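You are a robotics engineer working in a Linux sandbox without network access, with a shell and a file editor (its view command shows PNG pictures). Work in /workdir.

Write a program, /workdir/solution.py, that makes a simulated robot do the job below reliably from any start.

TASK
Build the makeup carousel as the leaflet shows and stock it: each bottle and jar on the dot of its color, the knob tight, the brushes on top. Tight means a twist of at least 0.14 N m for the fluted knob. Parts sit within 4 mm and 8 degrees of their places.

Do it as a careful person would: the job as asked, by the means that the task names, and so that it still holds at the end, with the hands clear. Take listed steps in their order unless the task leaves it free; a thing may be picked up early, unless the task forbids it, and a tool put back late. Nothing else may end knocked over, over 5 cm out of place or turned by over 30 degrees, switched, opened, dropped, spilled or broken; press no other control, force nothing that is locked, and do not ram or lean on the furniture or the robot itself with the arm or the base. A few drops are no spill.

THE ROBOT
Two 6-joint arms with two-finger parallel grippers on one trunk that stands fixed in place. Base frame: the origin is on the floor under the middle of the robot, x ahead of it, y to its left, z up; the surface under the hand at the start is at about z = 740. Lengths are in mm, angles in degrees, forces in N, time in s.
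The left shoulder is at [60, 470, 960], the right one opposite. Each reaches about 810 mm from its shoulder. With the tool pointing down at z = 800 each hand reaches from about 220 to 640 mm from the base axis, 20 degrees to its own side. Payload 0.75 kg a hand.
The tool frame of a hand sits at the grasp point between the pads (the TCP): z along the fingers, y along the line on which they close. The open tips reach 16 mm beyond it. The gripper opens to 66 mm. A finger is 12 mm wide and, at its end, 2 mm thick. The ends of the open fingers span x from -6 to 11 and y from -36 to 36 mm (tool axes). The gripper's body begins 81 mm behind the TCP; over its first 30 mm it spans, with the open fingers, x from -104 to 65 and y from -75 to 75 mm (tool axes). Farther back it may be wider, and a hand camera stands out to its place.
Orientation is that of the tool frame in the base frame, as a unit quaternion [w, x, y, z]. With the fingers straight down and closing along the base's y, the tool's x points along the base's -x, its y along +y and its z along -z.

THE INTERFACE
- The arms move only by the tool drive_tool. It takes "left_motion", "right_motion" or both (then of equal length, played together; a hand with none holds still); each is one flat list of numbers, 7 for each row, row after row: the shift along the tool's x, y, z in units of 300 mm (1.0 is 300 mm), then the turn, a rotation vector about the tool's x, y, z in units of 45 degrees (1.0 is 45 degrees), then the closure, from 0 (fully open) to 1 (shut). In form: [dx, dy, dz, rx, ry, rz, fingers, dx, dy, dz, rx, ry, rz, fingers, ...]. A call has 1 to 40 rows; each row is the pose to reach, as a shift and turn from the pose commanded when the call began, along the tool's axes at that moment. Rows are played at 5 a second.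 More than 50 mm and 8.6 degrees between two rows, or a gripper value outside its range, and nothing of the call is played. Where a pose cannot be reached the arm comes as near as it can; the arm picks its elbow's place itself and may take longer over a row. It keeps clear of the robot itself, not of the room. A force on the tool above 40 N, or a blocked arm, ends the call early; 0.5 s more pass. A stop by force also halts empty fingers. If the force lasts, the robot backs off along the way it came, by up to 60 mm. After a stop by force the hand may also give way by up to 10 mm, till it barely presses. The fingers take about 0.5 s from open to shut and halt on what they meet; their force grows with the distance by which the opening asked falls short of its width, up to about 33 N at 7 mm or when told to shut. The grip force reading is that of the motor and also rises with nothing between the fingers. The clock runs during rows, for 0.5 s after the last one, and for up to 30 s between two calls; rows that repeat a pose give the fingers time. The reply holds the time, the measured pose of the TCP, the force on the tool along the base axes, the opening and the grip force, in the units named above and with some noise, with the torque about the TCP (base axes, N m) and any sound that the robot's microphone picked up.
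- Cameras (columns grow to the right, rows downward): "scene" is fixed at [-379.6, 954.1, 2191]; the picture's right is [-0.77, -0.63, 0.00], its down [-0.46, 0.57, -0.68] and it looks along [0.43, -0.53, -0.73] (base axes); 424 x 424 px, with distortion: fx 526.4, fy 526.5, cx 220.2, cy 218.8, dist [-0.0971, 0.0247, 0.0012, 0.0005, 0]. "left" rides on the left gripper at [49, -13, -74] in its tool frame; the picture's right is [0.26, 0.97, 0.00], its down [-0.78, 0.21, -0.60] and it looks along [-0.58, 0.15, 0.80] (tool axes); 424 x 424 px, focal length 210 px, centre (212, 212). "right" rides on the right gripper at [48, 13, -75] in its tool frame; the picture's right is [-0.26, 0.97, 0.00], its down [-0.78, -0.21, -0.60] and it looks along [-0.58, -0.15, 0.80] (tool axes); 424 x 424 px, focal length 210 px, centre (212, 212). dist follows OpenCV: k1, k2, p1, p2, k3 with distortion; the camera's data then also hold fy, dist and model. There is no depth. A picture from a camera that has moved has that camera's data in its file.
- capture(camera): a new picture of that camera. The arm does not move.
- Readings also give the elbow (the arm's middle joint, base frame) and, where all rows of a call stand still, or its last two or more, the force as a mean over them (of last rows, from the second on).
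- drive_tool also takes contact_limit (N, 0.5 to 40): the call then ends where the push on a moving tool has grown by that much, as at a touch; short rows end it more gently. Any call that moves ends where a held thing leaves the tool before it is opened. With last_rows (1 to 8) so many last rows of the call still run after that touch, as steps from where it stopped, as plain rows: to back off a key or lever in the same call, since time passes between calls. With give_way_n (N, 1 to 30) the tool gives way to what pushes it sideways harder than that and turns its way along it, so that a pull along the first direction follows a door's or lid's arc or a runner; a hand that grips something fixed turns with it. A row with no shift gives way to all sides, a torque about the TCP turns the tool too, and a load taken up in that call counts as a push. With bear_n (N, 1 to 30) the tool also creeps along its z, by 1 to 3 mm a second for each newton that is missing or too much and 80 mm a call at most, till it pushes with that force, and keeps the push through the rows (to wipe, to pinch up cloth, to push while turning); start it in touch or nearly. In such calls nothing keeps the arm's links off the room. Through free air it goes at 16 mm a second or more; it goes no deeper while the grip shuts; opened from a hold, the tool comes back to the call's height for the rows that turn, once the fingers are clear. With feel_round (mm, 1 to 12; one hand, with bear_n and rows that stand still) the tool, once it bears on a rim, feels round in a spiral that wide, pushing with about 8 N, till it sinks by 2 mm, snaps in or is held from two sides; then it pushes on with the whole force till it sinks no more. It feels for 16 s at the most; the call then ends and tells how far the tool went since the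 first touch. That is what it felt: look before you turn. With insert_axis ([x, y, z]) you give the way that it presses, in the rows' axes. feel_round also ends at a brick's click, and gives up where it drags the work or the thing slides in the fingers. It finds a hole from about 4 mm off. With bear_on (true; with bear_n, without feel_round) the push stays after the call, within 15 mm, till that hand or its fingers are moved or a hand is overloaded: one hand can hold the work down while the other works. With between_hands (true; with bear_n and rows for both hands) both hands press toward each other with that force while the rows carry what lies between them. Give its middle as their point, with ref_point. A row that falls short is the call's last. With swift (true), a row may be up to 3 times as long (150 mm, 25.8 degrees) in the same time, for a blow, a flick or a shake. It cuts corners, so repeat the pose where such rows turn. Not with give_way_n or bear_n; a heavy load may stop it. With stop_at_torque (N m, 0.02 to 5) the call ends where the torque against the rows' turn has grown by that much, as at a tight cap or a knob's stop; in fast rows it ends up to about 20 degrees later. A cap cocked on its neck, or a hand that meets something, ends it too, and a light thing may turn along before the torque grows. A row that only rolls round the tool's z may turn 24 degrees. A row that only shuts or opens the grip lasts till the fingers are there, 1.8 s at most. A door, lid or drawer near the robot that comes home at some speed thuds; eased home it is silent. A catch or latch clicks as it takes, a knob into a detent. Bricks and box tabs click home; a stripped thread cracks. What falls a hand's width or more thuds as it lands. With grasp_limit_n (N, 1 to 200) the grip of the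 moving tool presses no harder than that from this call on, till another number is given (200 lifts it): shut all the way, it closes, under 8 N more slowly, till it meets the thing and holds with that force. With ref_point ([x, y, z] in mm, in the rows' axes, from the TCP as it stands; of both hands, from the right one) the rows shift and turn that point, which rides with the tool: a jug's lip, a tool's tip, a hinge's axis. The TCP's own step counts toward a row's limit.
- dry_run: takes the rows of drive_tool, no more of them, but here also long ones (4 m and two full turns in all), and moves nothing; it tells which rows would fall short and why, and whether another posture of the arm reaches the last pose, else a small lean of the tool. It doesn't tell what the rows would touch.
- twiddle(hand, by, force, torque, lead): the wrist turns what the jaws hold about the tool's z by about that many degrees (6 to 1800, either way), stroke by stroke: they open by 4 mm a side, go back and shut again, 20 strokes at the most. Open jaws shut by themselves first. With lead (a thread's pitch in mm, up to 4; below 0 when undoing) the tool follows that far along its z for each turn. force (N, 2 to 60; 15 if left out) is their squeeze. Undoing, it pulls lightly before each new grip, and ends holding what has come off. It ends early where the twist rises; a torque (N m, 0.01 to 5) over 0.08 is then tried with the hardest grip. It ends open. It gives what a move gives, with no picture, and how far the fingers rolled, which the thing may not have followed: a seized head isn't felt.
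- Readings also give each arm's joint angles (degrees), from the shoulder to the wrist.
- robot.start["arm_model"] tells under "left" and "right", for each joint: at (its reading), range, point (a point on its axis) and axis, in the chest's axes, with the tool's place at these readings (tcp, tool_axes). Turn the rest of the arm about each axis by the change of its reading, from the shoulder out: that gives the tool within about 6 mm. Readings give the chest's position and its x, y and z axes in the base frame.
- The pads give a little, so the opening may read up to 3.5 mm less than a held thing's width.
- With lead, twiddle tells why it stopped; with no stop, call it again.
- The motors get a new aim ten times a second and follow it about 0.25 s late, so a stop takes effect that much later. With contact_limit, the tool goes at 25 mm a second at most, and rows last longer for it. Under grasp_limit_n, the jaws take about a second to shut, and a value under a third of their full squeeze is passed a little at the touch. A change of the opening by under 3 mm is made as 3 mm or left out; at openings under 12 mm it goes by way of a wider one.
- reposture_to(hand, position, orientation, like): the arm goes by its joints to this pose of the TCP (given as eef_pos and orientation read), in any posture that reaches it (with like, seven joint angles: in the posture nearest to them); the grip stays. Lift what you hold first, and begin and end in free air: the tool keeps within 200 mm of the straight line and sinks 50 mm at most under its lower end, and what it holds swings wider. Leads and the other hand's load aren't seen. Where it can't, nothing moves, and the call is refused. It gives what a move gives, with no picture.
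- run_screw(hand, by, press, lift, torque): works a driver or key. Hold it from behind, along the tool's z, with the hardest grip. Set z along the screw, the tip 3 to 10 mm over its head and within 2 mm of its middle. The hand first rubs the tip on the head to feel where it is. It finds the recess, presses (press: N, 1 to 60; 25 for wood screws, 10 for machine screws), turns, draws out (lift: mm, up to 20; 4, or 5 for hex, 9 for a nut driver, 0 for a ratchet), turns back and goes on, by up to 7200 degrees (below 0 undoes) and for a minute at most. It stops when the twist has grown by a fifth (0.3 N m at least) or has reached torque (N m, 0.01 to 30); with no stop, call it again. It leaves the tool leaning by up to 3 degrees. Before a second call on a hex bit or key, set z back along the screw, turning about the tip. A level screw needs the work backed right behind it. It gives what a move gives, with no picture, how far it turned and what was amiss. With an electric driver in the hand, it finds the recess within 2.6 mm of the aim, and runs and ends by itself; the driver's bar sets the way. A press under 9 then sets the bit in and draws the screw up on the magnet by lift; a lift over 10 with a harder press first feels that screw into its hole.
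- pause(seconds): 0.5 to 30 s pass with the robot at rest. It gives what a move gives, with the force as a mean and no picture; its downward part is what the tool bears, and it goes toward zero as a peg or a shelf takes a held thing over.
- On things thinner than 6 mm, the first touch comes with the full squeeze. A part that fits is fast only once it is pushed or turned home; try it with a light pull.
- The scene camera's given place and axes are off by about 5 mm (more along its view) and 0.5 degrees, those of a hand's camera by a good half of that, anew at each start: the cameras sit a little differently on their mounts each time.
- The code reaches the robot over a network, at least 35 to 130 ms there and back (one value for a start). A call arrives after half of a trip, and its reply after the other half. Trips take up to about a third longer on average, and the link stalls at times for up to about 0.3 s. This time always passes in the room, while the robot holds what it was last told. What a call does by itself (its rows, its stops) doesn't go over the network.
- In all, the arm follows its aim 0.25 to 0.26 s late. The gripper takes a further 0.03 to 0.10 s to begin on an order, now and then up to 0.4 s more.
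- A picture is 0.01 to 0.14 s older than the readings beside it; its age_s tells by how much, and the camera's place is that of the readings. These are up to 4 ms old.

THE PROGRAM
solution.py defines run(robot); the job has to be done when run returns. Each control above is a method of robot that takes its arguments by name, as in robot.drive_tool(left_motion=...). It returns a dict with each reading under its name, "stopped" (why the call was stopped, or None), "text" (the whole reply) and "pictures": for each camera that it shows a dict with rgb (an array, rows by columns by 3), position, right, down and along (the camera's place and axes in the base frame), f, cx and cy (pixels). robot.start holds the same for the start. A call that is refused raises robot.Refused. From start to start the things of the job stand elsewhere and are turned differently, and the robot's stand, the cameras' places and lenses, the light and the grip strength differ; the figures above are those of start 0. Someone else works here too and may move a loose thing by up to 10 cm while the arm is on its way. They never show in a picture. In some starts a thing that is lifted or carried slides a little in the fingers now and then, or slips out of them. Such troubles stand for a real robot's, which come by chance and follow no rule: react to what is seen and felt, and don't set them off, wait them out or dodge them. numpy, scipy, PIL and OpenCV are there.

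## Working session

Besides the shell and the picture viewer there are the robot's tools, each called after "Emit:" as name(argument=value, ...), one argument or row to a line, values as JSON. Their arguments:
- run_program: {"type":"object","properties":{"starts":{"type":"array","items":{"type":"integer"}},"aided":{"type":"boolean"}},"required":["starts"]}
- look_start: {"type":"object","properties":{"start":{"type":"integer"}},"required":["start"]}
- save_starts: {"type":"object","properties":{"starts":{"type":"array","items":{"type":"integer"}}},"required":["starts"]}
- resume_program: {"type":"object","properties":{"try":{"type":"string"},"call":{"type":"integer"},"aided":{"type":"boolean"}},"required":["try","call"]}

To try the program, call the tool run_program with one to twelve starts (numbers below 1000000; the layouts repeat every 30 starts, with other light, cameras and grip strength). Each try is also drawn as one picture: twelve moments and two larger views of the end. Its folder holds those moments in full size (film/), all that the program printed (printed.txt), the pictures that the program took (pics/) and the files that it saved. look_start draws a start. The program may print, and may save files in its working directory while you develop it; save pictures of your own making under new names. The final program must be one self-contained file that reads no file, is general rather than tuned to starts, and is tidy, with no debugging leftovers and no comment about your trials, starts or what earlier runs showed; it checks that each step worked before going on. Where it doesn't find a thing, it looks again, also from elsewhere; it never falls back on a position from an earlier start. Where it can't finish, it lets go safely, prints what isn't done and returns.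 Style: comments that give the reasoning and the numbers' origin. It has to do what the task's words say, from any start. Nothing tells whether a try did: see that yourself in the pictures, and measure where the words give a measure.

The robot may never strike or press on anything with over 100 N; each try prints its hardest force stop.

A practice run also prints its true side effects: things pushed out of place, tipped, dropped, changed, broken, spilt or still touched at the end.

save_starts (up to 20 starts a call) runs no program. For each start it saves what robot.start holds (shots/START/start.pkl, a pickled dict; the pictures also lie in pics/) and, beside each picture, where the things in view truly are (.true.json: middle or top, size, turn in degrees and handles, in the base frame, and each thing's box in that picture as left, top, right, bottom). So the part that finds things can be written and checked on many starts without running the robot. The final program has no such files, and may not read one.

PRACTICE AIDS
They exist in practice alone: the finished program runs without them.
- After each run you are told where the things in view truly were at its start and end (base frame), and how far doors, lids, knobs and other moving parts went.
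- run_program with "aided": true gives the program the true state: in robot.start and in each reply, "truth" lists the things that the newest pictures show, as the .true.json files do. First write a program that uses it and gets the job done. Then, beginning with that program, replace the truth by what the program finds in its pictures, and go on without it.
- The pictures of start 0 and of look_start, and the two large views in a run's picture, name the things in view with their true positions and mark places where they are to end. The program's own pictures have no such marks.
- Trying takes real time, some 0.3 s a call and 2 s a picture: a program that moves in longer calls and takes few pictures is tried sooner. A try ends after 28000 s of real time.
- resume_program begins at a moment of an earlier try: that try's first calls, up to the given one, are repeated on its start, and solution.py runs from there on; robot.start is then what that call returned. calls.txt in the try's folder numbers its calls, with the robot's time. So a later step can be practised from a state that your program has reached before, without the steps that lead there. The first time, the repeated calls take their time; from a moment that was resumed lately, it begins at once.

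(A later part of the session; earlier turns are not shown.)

```bash
cd /workdir; cat src/h_find.py src/i_world.py
```

```text
# ------------------------------------------------------------------------ finding things

# Where the pads go on a part, how wide it is there, and the turns at which they lie flat on it
# (a period as for parts). The fingertips reach 9 mm lower than these points.
Grip = collections.namedtuple("Grip", "points width period")


class Kind:
    """A sort of part. It looks the same after a turn by its period; 0 means that it is round.
    Its mass (kg) is what an arm has to bear."""

    def __init__(self, name, shape, radius, height, period=0, grip=None, mass=0.05, proxy=None):
        self.name, self.shape, self.radius, self.height, self.period = name, shape, radius, height, period
        self.grip, self.mass = grip, mass
        self.proxy = proxy or shape   # what its colours are looked for with
        self.doubt = 12 if proxy else 4   # px by which the colours alone may misplace it

    def balls(self):
        """Points all over it, as balls without a radius."""
        points = self.shape.edges(np.array([1e4, 0, 0]))[:, :3]
        low = points * (1, 1, 0)
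        points = np.vstack([points, low, low * 0.5])
        _, first = np.unique(np.rint(points / (4 + self.radius / 7)), axis=0, return_index=True)
        return np.c_[points[first], np.zeros(len(first))]

    @functools.cache
    def pattern(self, slant):
        """Points on the part and on the table round it, with their paints and weights, for an eye
        that lies toward +x, slant degrees from straight above. They hold for any turn of the part."""
        R = turn(1, slant)
        middle = UP * self.height / 2
        eye = middle + R[:, 2] * 420
        half = 1.25 * np.hypot(self.radius, self.height / 2 * R[0, 2]) + 8
        u, v = np.meshgrid(*[np.linspace(-half, half, 41)] * 2)
        rays = middle + np.outer(u, R[:, 0]) + np.outer(v, R[:, 1]) - eye
        ground = eye - rays * (eye[2] / rays[:, 2:])
        names = np.array([str(paint) for paint, _, _ in self.proxy.solids] + ["ground"])
        casts = [self.proxy.cast(ground @ turn(2, yaw), eye @ turn(2, yaw)) for yaw in (0, 30, 60, 90)]
        seen = np.array([names[which] for which, _ in casts])
        paints = np.where((seen == seen[0]).all(0), seen[0], "None")
        away = cv2.distanceTransform((seen == "ground").all(0).reshape(u.shape).astype(np.uint8), cv2.DIST_L2, 3)
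        away = away.ravel() * half / 20
        paints[(paints == "ground") & ((away < 3) | (away > 8 + half / 20))] = "None"
        points = ground + casts[0][1][:, None] * (eye - ground)
        groups = {p: np.flatnonzero(paints == p) for p in sorted(set(paints) - {"None"})}
        shares = {p: np.sqrt(len(i)) for p, i in groups.items() if p != "ground"}
        shares["ground"] = 0.4 * sum(shares.values())
        pattern = []
        for paint, i in groups.items():
            share = shares[paint] / sum(shares.values())
            i = i[np.random.RandomState(0).permutation(len(i))[:int(4 + 60 * share)]]
            pattern.append((paint, points[i], share))
        return pattern

    def colour_score(self, picture, spots, thinning=1):
        """For each spot on the table: how much the picture looks as if the part stood there
        (0 to 1), and how much that view counts."""
        camera = picture.camera
        back = inverse(camera)
        feet = np.c_[spots, np.full(len(spots), TABLE_Z)]
        to_eye = camera[:3, 3] - feet - UP * self.height / 2
        distance = np.linalg.norm(to_eye, axis=1)
        slants = 10 * np.rint(np.degrees(np.arccos(to_eye[:, 2] / distance)) / 10).astype(int)
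        middles = carry(back, feet + UP * self.height / 2)
        in_view = (middles[:, 2] > 30) & (np.abs(middles[:, :2]).max(1) < middles[:, 2] + self.radius)
        score, cover = np.zeros((2, len(spots)))
        for slant in np.unique(slants[in_view & (slants <= 60)]):
            i = np.flatnonzero(in_view & (slants == slant))
            toward = unit(to_eye[i] * (1, 1, 0))
            axes = np.stack([toward, np.cross(UP, toward), toward * 0 + UP], 1) @ camera[:3, :3]
            for paint, points, share in self.pattern(int(slant)):
                pixels = picture.project(carry(back, feet[i])[:, None] + points[::thinning] @ axes)
                shown = picture.shows(pixels)
                u, v = np.moveaxis(np.rint(pixels).astype(int) * shown[..., None], -1, 0)
                # A geometric mean over the paints, so that each of them has to be there.
                alike = ((likeness(picture.tints[v, u], paint) * shown).sum(1) + 0.03) / (shown.sum(1) + 0.1)
                score[i] += share * np.log(np.maximum(alike, 0.01))
                cover[i] += share * shown.mean(1)
        return np.exp(score) * (cover > 0), np.clip(2 * cover - 1, 0, 1) * np.minimum(350 / distance, 1.5) ** 2

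    def likely_spots(self, pictures, taken=(), count=1):
        """The spots on the table, clear of the (spot, radius) that are taken, where the pictures
        together best show the part: (score, spot)."""
        def agreement(spots, thinning):
            scores, weights = np.moveaxis([self.colour_score(p, spots, thinning) for p in pictures], 1, 0)
            return (scores * weights).sum(0) / (weights.sum(0) + 0.03 * len(pictures))

        def grid(middle, half, step):
            x, y = np.meshgrid(*(m + np.arange(-(h // step), h // step + 1) * step for m, h in zip(middle, half)))
            return np.c_[x.ravel(), y.ravel()]

        step = 4 + self.radius // 4
        spots = grid((455, 0), (305, 700), step)   # all that the arms reach of the table
        for at, radius in taken:
            spots = spots[np.linalg.norm(spots - at, axis=1) > self.radius + radius - 6]
        rough, found = agreement(spots, 4), []
        for _ in range(count):
            spot = spots[rough.argmax()]
            rough[np.linalg.norm(spots - spot, axis=1) < 2 * self.radius] = -1
            near = grid(spot, (step, step), step / 5)
            scores = agreement(near, 1)
            found.append((scores.max(), near[scores.argmax()]))
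        return found


def rack_proxy():
    s = Shape()
    s.solid("pink", prism(polygon(40), 30, 80))
    s.solid(None, prism(rectangle(104, 116), 0, 20))
    return s


FOOT = Kind("foot", foot_shape(), 75, 52, 0, Grip([(0, 0, 32)], 16, 0), 0.0)   # it is never lifted
RING = Kind("glide ring", ring_shape(), 28, 12, 0, Grip([(0, 0, 10.5)], 56, 0))
TURNTABLE = Kind("turntable", turntable_shape(), 113, 38, 360, Grip([(0, 0, 22)], 24, 90), 0.35)
JARS = [Kind(p + " jar", jar_shape(p), 20.4, 40, 0, Grip([(0, 0, 32)], 40.8, 0)) for p in ("yellow", "teal")]
LACQUERS = [Kind(p + " lacquer", lacquer_shape(p), 15, 74, 0, Grip([(0, 0, 58)], 16.2, 0)) for p in ("purple", "red")]
PERFUME = Kind("perfume", bottle_shape("blue", 46, 24, 55, "gold", 79), 26, 79, 180, Grip([(0, 0, 69.5)], 19, 0))
FOUNDATIONS = [Kind(p + " foundation", bottle_shape(p, 27.6, 27.6, 59.4, "black", 83), 20, 83, 90,
                    Grip([(0, 0, 74)], 19, 0)) for p in ("tan", "brown")]
COLUMN = Kind("column", column_shape(), 24, 122, 90, Grip([(0, 0, 88)], 46, 90), 0.1)
DIVIDER = Kind("divider", add_divider(Shape()), 44, 100, 360, Grip([(-20, 0, 88)], 4, 180))
DECK = Kind("deck", deck_shape(), 70, 20, 90, Grip([(*at, 17.5) for at in CUPS], 30, 0), 0.12)
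KNOB = Kind("knob", knob_shape(), 14.8, 36.7, 0, Grip([(0, 0, 29)], 29.6, 0))
BRUSH = Kind("brush", brush_shape(), 17.3, 70, 0, Grip([(0, 0, 61)], 34.8, 0))
RACK = Kind("rack", rack_shape(RACK_SLOTS), 70, 104, 180, proxy=rack_proxy())
EMPTY_RACK = Kind("rack", rack_shape(), 78, 20, 180)
# In the order of the search: a thing that has the colours of another comes after it.
KIT = [TURNTABLE, FOOT, DECK, RACK, PERFUME, *LACQUERS, *JARS, *FOUNDATIONS, *[BRUSH] * 4, RING, COLUMN, KNOB]


# ----------------------------------------------------------------------------- the survey

LANDMARKS = [FOOT, TURNTABLE, DECK, PERFUME, *LACQUERS, FOUNDATIONS[0]]   # none is like anything else


def finger_sighting(pictures, gap):
    """Where the camera sits on its mount. The fingers are all that stays sharp in a mean picture."""
    first = pictures[0]
    mean = Picture(dict(first.data, rgb=np.mean([p.rgb for p in pictures], 0)), first.calibration, first.q)
    fit = mean.fit(fingers_shape(gap), inverse(camera_mount(first.calibration.side)),
                   firmness(Calibration.SPREAD[12:]), reaches=(24, 16, 10, 6, 4, 3, 2, 1.5, 1.5))
    if fit.match < 0.7:
        raise Trouble("a hand camera does not show its fingers where they should be")
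    return Sighting(first.calibration, first.q, None, fit)


def colour_sightings(pictures):
    """Rough bearings of the landmarks, picture by picture, for a first calibration."""
    sightings, places = [], {}
    for kind in LANDMARKS:
        found = [(*kind.likely_spots([p])[0], p) for p in pictures]
        scores, spots = np.array([f[0] for f in found]), np.array([f[1] for f in found])
        # Uncalibrated views of one thing lie up to some 60 mm apart.
        friends = (np.linalg.norm(spots[:, None] - spots, axis=2) < 60) & (scores > 0.5)
        group = np.flatnonzero(friends[(friends @ scores ** 4).argmax()])
        if len(group) < 2:
            continue
        places[kind] = upright(*spots[group].mean(0), TABLE_Z)
        for i in group:
            p = found[i][2]
            T = inverse(p.camera) @ upright(*spots[i], TABLE_Z)
            ray = unit(inverse(T)[:3, 3])
            info = np.zeros((6, 6))
            info[:3, :3] = (np.eye(3) - 0.99 * np.outer(ray, ray)) / 4.0 ** 2
            sightings.append(Sighting(p.calibration, p.q, kind, Fit(T, info, 1.0, 1.0)))
    return sightings, places


# ------------------------------------------------------------------------- the world model

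class Thing:
    """A part and where it is: on the table, on another thing, or in a hand (its parent)."""

    def __init__(self, kind, T, parent=None):
        self.kind, self.name = kind, kind.name
        self.put(T, parent)

    def put(self, T, parent=None):
        self.parent = parent
        self.local = T if parent is None else inverse(parent.T) @ T

    @property
    def T(self):
        return self.local if self.parent is None else self.parent.T @ self.local

    @property
    def spot(self):
        return self.T[:2, 3]

    @property
    def ball(self):
        """The middle and the radius of a ball that holds it."""
        return carry(self.T, UP * self.kind.height / 2), np.hypot(self.kind.radius, self.kind.height / 2)


class Seat(collections.namedtuple("Seat", "host local period entry guide", defaults=(0, 0.0, None))):
    """A place where a part is to go: its pose on a host (None for the table), after what turn the
    part fits again (0: any), how far above the seat it first touches, and the thing to aim by."""

    @property
    def T(self):
        return self.local if self.host is None else self.host.T @ self.local

    def turned(self, degrees):
        return self._replace(local=self.local @ upright(0, 0, 0, degrees))


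class Table:
    """Where the table top is bare, as two pictures at least show, and where something tall stands."""
    CELL = 5.0
    CORNER = np.array([100.0, -850.0])

    def __init__(self, pictures, things):
        cells = np.moveaxis(np.mgrid[:170, :340], 0, -1) * self.CELL + self.CORNER
        votes = np.zeros(cells.shape[:2], int)
        for p in pictures:
            points = carry(inverse(p.camera), np.insert(cells, 2, TABLE_Z, axis=-1))
            pixels = p.project(points)
            shown = p.shows(pixels) & (points[..., 2] > 50)
            u, v = np.moveaxis(np.rint(pixels).astype(int) * shown[..., None], -1, 0)
            votes += shown & (likeness(p.tints[v, u], "table") > 0.5)
        known = np.any([np.linalg.norm(cells - t.spot, axis=-1) < t.kind.radius + 12 for t in things], 0)
        speck = np.ones((3, 3), np.uint8)
        other = cv2.morphologyEx((~known & (votes < 2)).astype(np.uint8), cv2.MORPH_OPEN, speck)
        # Toward the robot the table just ends. Elsewhere the leaflet or a wall stands in the way.
        tall = (~known & (votes < 1) & ((cells[..., 0] > 480) | (cells[..., 1] < -560))).astype(np.uint8)
        tall = cv2.morphologyEx(tall, cv2.MORPH_OPEN, np.ones((7, 7), np.uint8))
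        self.bare, self.open = (cv2.distanceTransform(1 - m, cv2.DIST_L2, 5) * self.CELL for m in (other, tall))

    def read(self, layer, points):
        i = np.clip(np.rint((points[..., :2] - self.CORNER) / self.CELL).astype(int), 0, np.array(layer.shape) - 1)
        return layer[i[..., 0], i[..., 1]]

    def room(self, spots):
        """How far the table reaches round each spot."""
        return self.read(self.bare, spots)

    def distance(self, points):
        """How far points are from the leaflet (270 high), the walls and the robot's own stand."""
        x, y, z = points.T
        standing = np.where(y < -560, self.read(self.open, points), np.maximum(self.read(self.open, points), z - 1020))
        plate = np.maximum(x - 172, z - 835)
        bases = np.maximum(np.hypot(x - 60, np.abs(y) - 470) - 80, z - 1020)
        return np.minimum.reduce([standing, plate, bases])


class World:
    """All that is known of the things on the table."""

    def __init__(self):
        self.things = []
        self.table = None

    def loose(self):
        return [t for t in self.things if t.parent is None]

    def clearance(self, balls, apart=(), enough=30.0):
        """The least distance between balls and anything but the table top and the things apart."""
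        least = min(enough, (self.table.distance(balls[:, :3]) - balls[:, 3]).min())
        for thing in self.things:
            if thing not in apart:
                middle, radius = thing.ball
                near = balls[np.linalg.norm(balls[:, :3] - middle, axis=1) - balls[:, 3] < radius + least]
                if len(near):
                    gaps = thing.kind.shape.distance(carry(inverse(thing.T), near[:, :3])) - near[:, 3]
                    least = min(least, gaps.min())
        return least

    def one(self, kind):
        return self.all(kind)[0]

    def all(self, kind):
        return [t for t in self.things if t.kind is kind]

    def in_the_way(self, thing, camera):
        """The shapes, with their poses in the camera's frame, that may hide some of a thing."""
        def cone(t):
            middle, radius = t.ball
            ray = middle - camera[:3, 3]
            return unit(ray), np.arcsin(min(1.0, radius / norm(ray)))

        (way, width), back = cone(thing), inverse(camera)
        return [(t.kind.shape, back @ t.T) for t in self.things if t is not thing
                and np.arccos(np.clip(cone(t)[0] @ way, -1, 1)) < cone(t)[1] + width]

    def best_views(self, thing, pictures):
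        weights = [thing.kind.colour_score(p, thing.spot[None], 2)[1][0] for p in pictures]
        return [pictures[i] for i in np.argsort(weights)[::-1] if weights[i] > 0.1]

    def find_turn(self, thing, pictures):
        """Turns a thing so that its edges best agree with the pictures."""
        if thing.kind.period and pictures:
            step = min(6, 300 / thing.kind.radius)
            poses = [upright(*thing.T[:3, 3], yaw) for yaw in np.arange(0, thing.kind.period, step)]
            results = [p.search(thing.kind.shape, inverse(p.camera) @ poses, thing.kind.doubt) for p in pictures]
            thing.put(poses[np.sum([[score for score, _ in r] for r in results], 0).argmax()])

    def sight(self, thing, picture, span, spreads=(6, 6, 6, 2, 2, 5)):
        """Fits a thing to a picture, up to span pixels from where it is expected."""
        shape, others = thing.kind.shape, self.in_the_way(thing, picture.camera)
        expected = inverse(picture.camera) @ thing.T
        (_, start), = picture.search(shape, [expected], span, others)
        return picture.fit(shape, expected, firmness(spreads), others, start=start)

    def locate(self, thing, pictures):
        """Puts a thing where the pictures show one standing on the table. Returns whether they do."""
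        kind, before, offers = thing.kind, thing.T, []
        taken = [(t.spot, t.kind.radius) for t in self.things if t is not thing and t.T[2, 3] < TABLE_Z + 30]
        spots = kind.likely_spots(pictures, taken, count=5)
        for score, spot in spots:
            if score > max(0.25, 0.6 * spots[0][0]):
                thing.put(upright(*spot, TABLE_Z))
                views = self.best_views(thing, pictures)[:3]
                self.find_turn(thing, views[:2])
                matches = [self.sight(thing, p, kind.doubt).match for p in views]
                offers.append((score * np.mean(matches or [0]) ** 2, thing.T))
        merit, T = max(offers, key=lambda offer: offer[0], default=(0, None))
        thing.put(T if merit > 0.2 else before)
        return merit > 0.2

    def search(self, kinds, pictures):
        """Adds a thing of each kind that the pictures show. Returns the kinds that they don't."""
        missing = []
        for kind in kinds:
            thing = Thing(kind, np.eye(4))
            if self.locate(thing, pictures):
                self.things.append(thing)
            else:
                missing.append(kind)
        return missing

    def dot_colours(self, pictures):
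        """The tint of the dot in each of the turntable's pockets."""
        turntable, tints = self.one(TURNTABLE), []
        for at, _ in POCKETS:
            points, seen = np.c_[polygon(6, at), np.full(24, FLOOR + 0.5)], []
            for p in pictures:
                T = inverse(p.camera) @ turntable.T
                pixels = p.project(carry(T, points))
                shown = p.shows(pixels) & (carry(T, points)[:, 2] > 30)
                for shape, where in [(TURNTABLE.shape, T), *self.in_the_way(turntable, p.camera)]:
                    shown &= shape.cast(carry(inverse(where) @ T, points), inverse(where)[:3, 3], -0.4)[0] < 0
                u, v = np.rint(pixels[shown]).astype(int).T
                seen += list(p.tints[v, u])
            tints.append(np.median(seen, 0) if seen else None)
        return tints

    def refine(self, pictures, own_fingers):
        """Fits the calibrations and the places of the things to the edges in all pictures."""
        views = {t: self.best_views(t, pictures) for t in self.things}
        for rough in (True, False):
            sightings = [Sighting(p.calibration, p.q, t, self.sight(t, p, t.kind.doubt if rough else 1))
                         for t in views for p in views[t]]
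            places = {t: t.T for t in self.things}
            misses = adjust(own_fingers + [s for s in sightings if s.fit.match > 0.55], places)
            for thing, T in places.items():
                thing.put(upright(*T[:2, 3], TABLE_Z, yaw_of(T)))
        return misses

    def unpack_rack(self):
        """From now on, the dividers are things of their own."""
        rack = self.one(RACK)
        rack.kind = EMPTY_RACK
        self.things += [Thing(DIVIDER, rack.T @ slot, rack) for slot in RACK_SLOTS]
```

```bash
cd /workdir; cat src/j_plan.py
```

```text
# ------------------------------------------------------------------------------- planning

TRAVEL_Z = TABLE_Z + 145   # over the tallest loose thing, wherever someone may have put it
BRACE_GAP = 18
TILTS = (0, 10, 20, 28, 36, 44, 50, 53, 56, -12, -24)

# A way to move a thing: the arm, the tool's pose in the thing's frame, and how far the fingers
# open to take it.
Plan = collections.namedtuple("Plan", "cost arm grasp opening")


def leaning(position, yaw, tilt):
    """A tool that points down, and tilt degrees toward yaw. Its camera is on the opposite side."""
    return pose(position, turn(2, yaw) @ turn(1, -tilt) @ POINTING_DOWN)


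def turns(period):
    return range(0, 360, period or 15)


def moved_balls(T, balls):
    return np.c_[carry(T, balls[:, :3]), balls[:, 3]]


def raised(T, by):
    return shifted(T, UP * by)


def within_reach(side, T):
    """The pose T, drawn toward the shoulder as far as the arm needs."""
    wrist = T[:3, 3] - T[:3, 2] * HAND - SHOULDER[side]
    excess = norm(wrist[:2]) - np.sqrt(max(590 ** 2 - wrist[2] ** 2, 0))
    return shifted(T, -max(excess, 0) * unit(wrist * (1, 1, 0)))


class Planner:
    """Chooses grasps and ways that the arms can reach and that touch nothing."""

    def __init__(self, world, arms):
        self.world, self.arms = world, arms

    def clearance(self, arm, q, gap, apart=(), load=None):
        """The room round an arm in a posture, and round its load (kind, pose in the tool's frame).
        apart lists the things and arms that don't count."""
        balls = arm.balls(q, gap)
        # The fingertips may come close to the table top; the rest of the hand may not.
        body = balls[balls[:, 3] > 0]
        least = min((body[:, 2] - body[:, 3]).min() - TABLE_Z, balls[:, 2].min() - TABLE_Z + 10)
        if load:
            balls = np.vstack([balls, moved_balls(arm.calibration.tool(q) @ load[1], load[0].balls)])
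        for other in self.arms:
            if other is not arm and other not in apart:
                theirs = other.balls(other.q, other.gap)
                apart_by = np.linalg.norm(balls[:, None, :3] - theirs[:, :3], axis=-1) - balls[:, 3:] - theirs[:, 3]
                least = min(least, apart_by.min() - 10)
        return min(least, self.world.clearance(balls, apart))

    def posture_cost(self, arm, T, lift, mass):
        """How awkward it is for an arm to come straight down to T from lift mm above."""
        postures = [arm.calibration.reading_for(raised(T, by)) for by in (0, lift)]
        cost = sum(strain(q) for q in postures)
        return cost if cost < np.inf and gravity_load(arm.side, postures[0], mass)[1] < SHOULDER_LIMIT else np.inf

    def crowding(self, arm, T, gap, apart):
        """How close the hand comes to other things on its way down to T, as a cost."""
        room = min(self.clearance(arm, arm.reading_for(raised(T, by)), gap, [*apart, *self.arms]) for by in (3, 18, 35))
        return np.inf if room < 2.5 else 3 * max(0, 1 - room / 14) ** 2

    def lift_over(self, seat):
        return max(TRAVEL_Z - seat.T[2, 3], seat.entry + 25, 35)

    def plan(self, thing, seat, lift=None, tilts=TILTS):
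        """The cheapest way to take a thing to a seat, or None. With lift, it only rises so far."""
        grip, options = thing.kind.grip, []
        opening = min(OPEN, grip.width + (13 if thing.kind is DIVIDER else 22))
        known = {}

        def cached(function, arm, T, *more):
            key = (function, arm, *np.round(T[:3].ravel(), 2), more[0])
            if key not in known:
                known[key] = function(arm, T, *more)
            return known[key]

        for arm, point, yaw, tilt in itertools.product(self.arms, grip.points, turns(grip.period), tilts):
            if not grip.period:   # one of the turns is to point straight away from the shoulder
                yaw += heading(carry(thing.T, point)[:2] - SHOULDER[arm.side][:2]) - yaw_of(thing.T)
            # At the very end of the reach, the fingers' last millimetres have to do.
            grasp = leaning(point, yaw, tilt) @ pose(-PAD - UP * 4 * (tilt > 45))
            T = thing.T @ grasp
            # A tool that leans backward hides the seat from its camera.
            cost = (tilt / (40 if tilt > 0 else 18)) ** 2 + 2 * (tilt > 45)
            cost += self.posture_cost(arm, T, lift or max(TRAVEL_Z - thing.T[2, 3], 35), thing.kind.mass)
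            if cost < np.inf:
                for end in (seat.turned(by).T @ grasp for by in turns(seat.period)):
                    total = cost + 1.5 * cached(self.posture_cost, arm, end, lift or self.lift_over(seat), thing.kind.mass)
                    if total < np.inf:
                        options.append((Plan(total, arm, grasp, opening), T, end))
        best = None
        for plan, T, end in sorted(options, key=lambda option: option[0].cost):
            if best and plan.cost >= best.cost:
                break
            cost = plan.cost + cached(self.crowding, plan.arm, T, opening, [thing])
            if cost < (best.cost if best else np.inf):
                cost += cached(self.crowding, plan.arm, end, grip.width + 9, [thing])
                if cost < (best.cost if best else np.inf):
                    best = plan._replace(cost=cost)
        return best

    def best_turn(self, arm, seat, lift=None):
        """The seat, turned so that the arm best brings what it holds there."""
        thing, offers = arm.held, []
        for by in turns(seat.period):
            turned = seat.turned(by)
            T = turned.T @ inverse(thing.local)
            cost = 1.5 * self.posture_cost(arm, T, lift or self.lift_over(seat), arm.mass)
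            if cost < np.inf:
                offers.append((cost + self.crowding(arm, T, thing.kind.grip.width + 9, [thing]), turned))
        cost, turned = min(offers, key=lambda offer: offer[0], default=(np.inf, None))
        if cost == np.inf:
            raise Trouble("the %s cannot be set down the way it lies in the fingers" % thing.name)
        return turned

    def brace(self, arm):
        """How an arm can pinch the outer end of a divider, clear of a hand that turns the knob:
        the cost, the divider and the tool's pose in its frame."""
        def profile(balls):
            return np.c_[np.linalg.norm(balls[:, :2], axis=1), balls[:, 2]]

        on_knob = raised(self.world.one(DECK).T, DECK_FLOOR + 29) @ leaning((0, 0, 0), 0, 0) @ pose(-PAD)
        swept, offers = hand_balls(arm.side, 40), []
        for divider, tilt in itertools.product(self.world.all(DIVIDER), range(10, 55, 5)):
            grasp = leaning((36, 0, 42), 0, -tilt) @ pose(-PAD)
            postures = [arm.calibration.reading_for(divider.T @ grasp @ pose((0, 0, -back))) for back in (0, 35, 70)]
            cost = sum(strain(q) for q in postures)
            if cost < np.inf:
                room = min(self.clearance(arm, q, BRACE_GAP, [divider, *self.arms]) for q in postures)
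                balls = moved_balls(inverse(on_knob), arm.balls(postures[0], BRACE_GAP))
                spare = np.linalg.norm(profile(balls)[:, None] - profile(swept), axis=-1) - balls[:, 3:] - swept[:, 3]
                if room > 3 and spare.min() > 8:
                    offers.append((cost + 10 / room + 30 / spare.min(), divider, grasp))
        if not offers:
            raise Trouble("the %s hand cannot hold the carousel" % arm.side)
        return min(offers, key=lambda offer: offer[0])

    def route(self, arm, goal):
        """Readings that take an arm, with what it holds, up, over everything and down to a pose."""
        load = arm.held and (arm.held.kind, arm.held.local)
        lowest = hand_balls(arm.side, round(arm.gap))
        lowest = np.vstack([lowest, moved_balls(load[1], load[0].balls)]) if load else lowest

        def room(q):
            return self.clearance(arm, q, arm.gap, [arm.held], load)

        def over(T, height):
            balls = moved_balls(T, lowest)
            return within_reach(arm.side, raised(T, max(0, height - (balls[:, 2] - balls[:, 3]).min())))

        offers = []
        for height, inward in itertools.product(TRAVEL_Z + np.array([0, 30, 60, 95, 130]), (0, 60, 120)):
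            a, b = over(arm.T, height), over(goal, height)
            across = swing(arm.reading_for(a), arm.reading_for(b))
            if inward:   # a swing bulges away from the shoulder; this draws its middle in
                middle = arm.calibration.tool((across[0] + across[-1]) / 2)
                drawn = shifted(middle, inward * unit((SHOULDER[arm.side] - middle[:3, 3]) * (1, 1, 0)))
                drawn = arm.calibration.reading_for(drawn)
                if strain(drawn) == np.inf:
                    continue
                bend = np.sin(np.pi * eased(len(across)))
                across = list(across + np.outer(bend, drawn - (across[0] + across[-1]) / 2))
            readings = across
            if norm(offset(arm.T, a)) > 4:
                readings = arm.straight(arm.T, a, 30) + readings
            if norm(offset(b, goal)) > 0.1:
                readings = readings + arm.straight(b, goal, 30)
            between = [(p + q) / 2 for p, q in zip(across, across[1:])]
            offers.append((min(room(q) for q in across + between), readings))
            if offers[-1][0] > 14:
                break
        least, readings = max(offers, key=lambda offer: offer[0])
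        if least < 4:
            raise Trouble("no free way for the %s arm" % arm.side)
        return readings

    def free_spots(self, thing, keep_clear=()):
        """Spots on the bare table, each with the room between the thing there and anything else.
        keep_clear lists further (spot, radius)."""
        spots = np.mgrid[220:660:15.0, -640:640:15.0].reshape(2, -1).T
        others = [(t.spot, t.kind.radius) for t in self.world.loose() if t is not thing]
        room = np.min([np.linalg.norm(spots - at, axis=1) - radius for at, radius in [*others, *keep_clear]], 0)
        room = np.minimum(room, self.world.table.room(spots) + 15) - thing.kind.radius
        return spots[room > 28], room[room > 28]

    def parking(self, thing, keep_clear, mover, taker):
        """Seats on the table, the best first, that one arm reaches and another reaches with ease."""
        spots, room = self.free_spots(thing, keep_clear)
        costs = np.maximum(0, 1 - room / 70) * 3 + np.linalg.norm(spots - thing.spot, axis=1) / 400
        for arm, far in ((mover, 620), (taker, 530)):
            reach = np.linalg.norm(spots - SHOULDER[arm.side][:2], axis=1)
            costs += (np.maximum(0, reach - far) ** 2 + np.maximum(0, 280 - reach) ** 2) / 45 ** 2
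        seats = []
        for spot in spots[np.argsort(costs)]:
            if all(norm(spot - seat.T[:2, 3]) > 40 for seat in seats) and len(seats) < 10:
                seats.append(Seat(None, upright(*spot, TABLE_Z)))
        return seats

    def site(self):
        """Where to build: a spot that both arms reach well and that few things have to leave.
        Returns it, the discs that are to stay clear, and the things that stand in them."""
        foot, offers = self.world.one(FOOT), []
        for spot in [foot.spot, *np.mgrid[310:480:10.0, -160:100:10.0].reshape(2, -1).T]:
            left, right = (norm(spot - SHOULDER[side][:2]) for side in ("left", "right"))
            # The right arm sets most parts and needs to point straight down over the middle.
            cost = (max(0, right - 520) / 22) ** 2 + (max(0, left - 580) / 35) ** 2
            if spot[0] < 310 or right > 545 or cost > 25 or self.world.table.room(spot) < FOOT.radius - 5:
                continue
            lane = np.linspace(foot.spot, spot, 12)
            blockers = []
            for t in self.world.loose():
                beside_lane = np.linalg.norm(lane - t.spot, axis=1).min() - t.kind.radius - FOOT.radius
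                beside_rim = norm(spot - t.spot) - t.kind.radius - TURNTABLE.radius
                # The ring and the turntable are gone by the time the carousel is wide. The knob
                # and the brushes are taken from beside it when it is tall.
                needed = -np.inf if t.kind in (RING, TURNTABLE) else 45 if t.kind in (KNOB, BRUSH) else 22
                if t is not foot and (beside_lane < 8 + t.kind.height / 8 or beside_rim < needed):
                    blockers.append(t)
                    cost += {EMPTY_RACK: np.inf, TURNTABLE: 6, DECK: 3}.get(t.kind, 1)
            discs = [(at, FOOT.radius) for at in lane] + [(spot, TURNTABLE.radius + 25)]
            offers.append((cost + norm(spot - foot.spot) / 300, spot, discs, blockers))
        cost, *choice = min(offers, key=lambda offer: offer[0], default=(np.inf,))
        if cost == np.inf:
            raise Trouble("no room for the carousel within reach of both arms")
        return choice
```

```bash
cd /workdir; cat src/k_hands.py
```

```text
# ------------------------------------------------------------------------------ handling

def rest_pose(side):
    return leaning((300, -470 * MIRROR[side], 1080), 0, 0)


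# The right hand's views for the survey (x, y, z, yaw, tilt), mirrored for the left one. They
# cover the table between them, and differ in every joint, which the calibration needs.
VIEWS = ((260, -440, 1030, 15, -10), (420, -480, 1090, 105, -20), (480, -500, 1090, 90, -10),
         (400, -500, 1040, -30, 0), (360, -380, 1060, 15, -20), (340, -260, 1030, 15, -20),
         (460, -180, 1060, -60, -10), (360, -60, 1000, 60, -10), (260, -100, 1030, 30, -10))


class Hands:
    """Looks for things, picks them up and sets them down."""

    def __init__(self, robot):
        self.world = World()
        self.arms = [Arm(robot, "left"), Arm(robot, "right")]
        self.planner = Planner(self.world, self.arms)

    def tour(self, arm):
        """Pictures of an arm's half of the table, taken from high above anything on it."""
        s, pictures = MIRROR[arm.side], []
        for x, y, z, yaw, tilt in VIEWS:
            arm.track(swing(arm.q, arm.reading_for(leaning((x, y * s, z), yaw * s, tilt))))
            pictures.append(arm.look())
        arm.track(swing(arm.q, arm.reading_for(rest_pose(arm.side))))
        return pictures

    def survey(self):
        """Calibrates both arms and finds the kit. Returns the pictures."""
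        for arm in self.arms:
            arm.track(swing(arm.q, arm.reading_for(rest_pose(arm.side))))
        tours = [self.tour(arm) for arm in self.arms]
        own_fingers = [finger_sighting(tour, OPEN) for tour in tours]
        adjust(own_fingers, {})
        pictures = tours[0] + tours[1]
        for p in pictures:
            p.cover_fingers(OPEN)
        sightings, places = colour_sightings(pictures)
        adjust(own_fingers + sightings, places)
        # The landmarks' edges sharpen the calibration enough to tell the smaller things apart.
        self.world.search(LANDMARKS, pictures)
        self.world.refine(pictures, own_fingers)
        self.world.things = []
        missing = self.world.search(KIT, pictures)
        if missing:
            raise Trouble("not found: " + ", ".join(kind.name for kind in missing))
        self.world.refine(pictures, own_fingers)
        self.world.table = Table(pictures, self.world.things)
        self.world.unpack_rack()
        return pictures

    def park(self, arm):
        if norm(arm.T[:2, 3] - rest_pose(arm.side)[:2, 3]) > 40:
            arm.track(self.planner.route(arm, rest_pose(arm.side)))

    def travel(self, arm, T):
        for other in self.arms:
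            if other is not arm and other.closure < 1:
                self.park(other)
        arm.track(self.planner.route(arm, T))

    def view(self, arm, point, distance, turned=0):
        """A picture of a point from above."""
        offers = []
        for yaw, tilt in itertools.product(range(-180, 180, 30), (-20, -5, 10, 25)):
            T = leaning(point, yaw, tilt)
            # The camera looks at the fingertips, so the point is put a little beyond them.
            T = T @ pose((0.33 * distance - 48, 0, 75 - 0.94 * distance))
            away = abs(wrap(yaw - turned - heading(point[:2] - SHOULDER[arm.side][:2])))
            T = raised(T, max(0, TRAVEL_Z + 20 - T[2, 3]))
            offers.append((strain(arm.calibration.reading_for(T)) + (away / 60) ** 2 + (tilt / 30) ** 2, T))
        cost, T = min(offers, key=lambda offer: offer[0])
        if cost == np.inf:
            T = within_reach(arm.side, leaning((*point[:2], TRAVEL_Z + 110), heading(point[:2] - SHOULDER[arm.side][:2]), 30))
        self.travel(arm, T)
        if not arm.held:
            arm.open_to(OPEN)
        return arm.look()

    def nearer_arm(self, spot):
        return min(self.arms, key=lambda arm: norm(spot - SHOULDER[arm.side][:2]))

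    def spot(self, thing, picture, span=3):
        """Corrects the place of a thing that stands level. Returns whether it was seen."""
        fit = self.world.sight(thing, picture, span, (6, 6, 0.15, 0.1, 0.1, 4))
        if fit.match < 0.7 and thing.kind in (TURNTABLE, DECK):   # these turn at a touch
            before, fits = thing.local, [fit]
            for yaw in np.arange(-12, 13, 2.0):
                thing.local = before @ upright(0, 0, 0, yaw)
                fits.append(self.world.sight(thing, picture, span, (6, 6, 0.15, 0.1, 0.1, 4)))
            thing.local, fit = before, max(fits, key=evidence)
        T = picture.camera @ fit.T
        self.log("spot", thing.name, offset(thing.T, T)[[0, 1, 2, 5]], round(fit.match, 2), round(fit.visible, 2))
        if fit.match > 0.6:
            thing.put(upright(*T[:2, 3], thing.T[2, 3], yaw_of(T)), thing.parent)
        return fit.match > 0.6

    def find_again(self, thing):
        """Looks for a loose thing round its last place, and then all over the table."""
        arm, last, pictures = self.nearer_arm(thing.spot), np.array([*thing.spot, TABLE_Z]), []
        for turned in (0, 90, -90):
            pictures.append(self.view(arm, last, 330, turned))
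            if self.world.locate(thing, pictures):
                break
        else:
            for arm in self.arms:
                self.park(arm)
            pictures = self.tour(self.arms[0]) + self.tour(self.arms[1])
            if not self.world.locate(thing, pictures):
                raise Trouble("the %s is not to be found" % thing.name)
        self.spot(thing, self.world.best_views(thing, pictures)[0], thing.kind.doubt)
        self.log("found", thing.name, thing.spot, len(pictures))

    def confirm(self, thing, picture, span):
        # Seen edge on, a divider hardly shows its place. Its rack does.
        if not self.spot(thing.parent if thing.kind is DIVIDER else thing, picture, span):
            raise Trouble("the %s is not where it was" % thing.name)

    def pick(self, thing, plan):
        arm, grip = plan.arm, thing.kind.grip
        depth = thing.kind.height - grip.points[0][2] + 9   # of the fingertips under its top
        T = thing.T @ plan.grasp
        behind = T @ pose((0, 0, max(depth + 50, TRAVEL_Z - T[2, 3] + 17) / T[2, 2]))
        direct = lean_of(T) > 135 and strain(arm.calibration.reading_for(behind)) < np.inf
        if direct:
            self.travel(arm, behind)
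            arm.open_to(OPEN)
        self.confirm(thing, arm.look() if direct else self.view(arm, thing.T[:3, 3], 260), 8)
        over = raised(thing.T @ plan.grasp, depth + 12)
        arm.line(over, 15) if direct else self.travel(arm, over)
        self.confirm(thing, arm.look(), 5)
        arm.open_to(plan.opening)
        arm.line(raised(thing.T @ plan.grasp, depth + 3), 15)
        T = thing.T @ plan.grasp
        arm.line(T, 8)
        arm.settle(T, PAD, (1.2, 1.2, 1.3, 2, 2, 2), 4)
        arm.shut()
        self.log("grip", arm.gap, offset(T, arm.T))
        if not max(grip.width - 4, 1.2) < arm.gap < grip.width + 2:
            raise Trouble("the fingers missed the " + thing.name)
        # The fingers have centred it between them, and squared it up if it has flat sides.
        miss = carry(inverse(arm.T) @ thing.T @ plan.grasp, PAD) - PAD
        thing.parent, thing.local = arm, pose(miss * (1, 0, 1)) @ inverse(plan.grasp)
        arm.held = thing

    def see_held(self, arm, picture):
        """Corrects how the load lies in the fingers. Returns by how much (mm) its foot was off."""
        thing, shape = arm.held, arm.held.kind.shape
        back, about = inverse(arm.calibration.mount()), inverse(thing.local) @ pose(PAD)
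        expected = back @ thing.local
        fit = picture.fit(shape, expected, firmness((0.7, 0.4, 0.3, 0.5, 1.5, 1.5), about), reaches=(6, 4, 3, 2, 1.5, 1.5))
        self.log("held", offset(expected @ about, fit.T @ about), round(fit.match, 2), round(fit.visible, 2))
        if fit.match < 0.72:
            # Between flat pads it can slide two ways and swing about the line on which they close.
            slides = [expected @ about @ nudge((x, 0, z, 0, swung, 0)) @ inverse(about) for x, z, swung in
                      itertools.product(range(-9, 10, 3), range(-6, 19, 3), range(-24, 25, 4))]
            ranked = sorted(picture.search(shape, slides, 3), key=lambda result: -result[0])
            loose = firmness((4, 0.5, 4, 1, 5, 3), about)
            best = max((picture.fit(shape, T, loose) for _, T in ranked[:6]), key=evidence)
            self.log("slid?", offset(expected @ about, best.T @ about), round(best.match, 2), round(best.visible, 2))
            fit = best if evidence(best) > 1.2 * evidence(fit) else fit
        if fit.match < 0.45:
            raise Trouble("the %s does not lie in the fingers as it should" % thing.name)
        thing.local = inverse(back) @ fit.T
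        return norm(offset(expected, fit.T)[:3])

    def at(self, arm, seat, height):
        """The tool's pose that holds its load so far above a seat."""
        return raised(seat.T @ inverse(arm.held.local), height)

    def height(self, arm, seat):
        return arm.held.T[2, 3] - seat.T[2, 3]

    def bring(self, arm, seat):
        """Brings the load over a seat and looks at both. Returns the seat, turned to suit the arm."""
        for _ in range(3):
            turned = self.planner.best_turn(arm, seat)
            self.travel(arm, self.at(arm, turned, seat.entry + 25))
            picture = arm.look()
            if self.see_held(arm, picture) < 6:
                break
        if seat.guide:
            self.spot(seat.guide, picture, 4)
        return turned

    def enter(self, arm, seat):
        """Gets the load started in its seat. The joints scatter by about as much as the seats
        forgive, so it may land on the rim: then it is lifted and tried again, a little aside."""
        thing = arm.held
        lead = (-44, 0, 0) if thing.kind is DIVIDER else (0, 0, 0)   # the part of it that enters
        # A push outside the glide ring rocks the turntable by up to 3 degrees, and the rim with it.
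        lever = norm(carry(seat.T, lead)[:2] - self.world.one(FOOT).spot)
        rim = seat.entry - np.radians(3) * lever * (lever > RING.radius)
        for attempt in range(24):
            # The golden angle spreads the later tries evenly, up to 3 mm from the aim.
            aside = turn(2, 137.5 * attempt)[:, 0] * 0.65 * np.sqrt(max(attempt - 2, 0))
            over = shifted(self.at(arm, seat, seat.entry + 3), aside)
            arm.line(over, 8)
            arm.settle(over, carry(thing.local, lead), (0.8, 0.8, 2, 1.5, 1.5, 2), 3)
            arm.line(raised(over, rim - seat.entry - 9), 4, free=False)
            picture = arm.look()
            self.see_held(arm, picture)
            self.spot(seat.guide, picture, 2)
            self.log("peck", offset(seat.T, thing.T), arm.reply[arm.side + "_force"])
            if self.height(arm, seat) < rim - 3:
                return
        raise Trouble("the %s does not go into its place" % thing.name)

    def lower(self, arm, seat):
        """Lowers the load until the seat bears it, or it sticks. Returns how high it still is."""
        stuck = 0
        while stuck < 4:
            goal = max(self.height(arm, seat) - 18, -2 - stuck)
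            arm.line(self.at(arm, seat, goal), 6, free=False)
            height = self.height(arm, seat)
            self.log("lowered", round(goal), offset(seat.T, arm.held.T), arm.reply[arm.side + "_force"])
            if height < 1.5:
                break
            if height > goal + 3:
                stuck += 1
                arm.line(self.at(arm, seat, height + 2), 6, free=False)
        return height

    def release(self, arm, seat):
        thing = arm.held
        T, arm.held = thing.T, None
        if seat.host is None:
            thing.put(upright(*T[:2, 3], TABLE_Z, yaw_of(T)))
        else:
            thing.put(seat.T, seat.host)
        arm.open_to(thing.kind.grip.width + 9)
        arm.line(raised(arm.T, thing.kind.height - thing.kind.grip.points[0][2] + 30), 12)

    def set_down(self, arm, seat):
        seat = self.bring(arm, seat)
        arm.line(self.at(arm, seat, 6), 10)
        self.lower(arm, seat)
        self.release(arm, seat)
```

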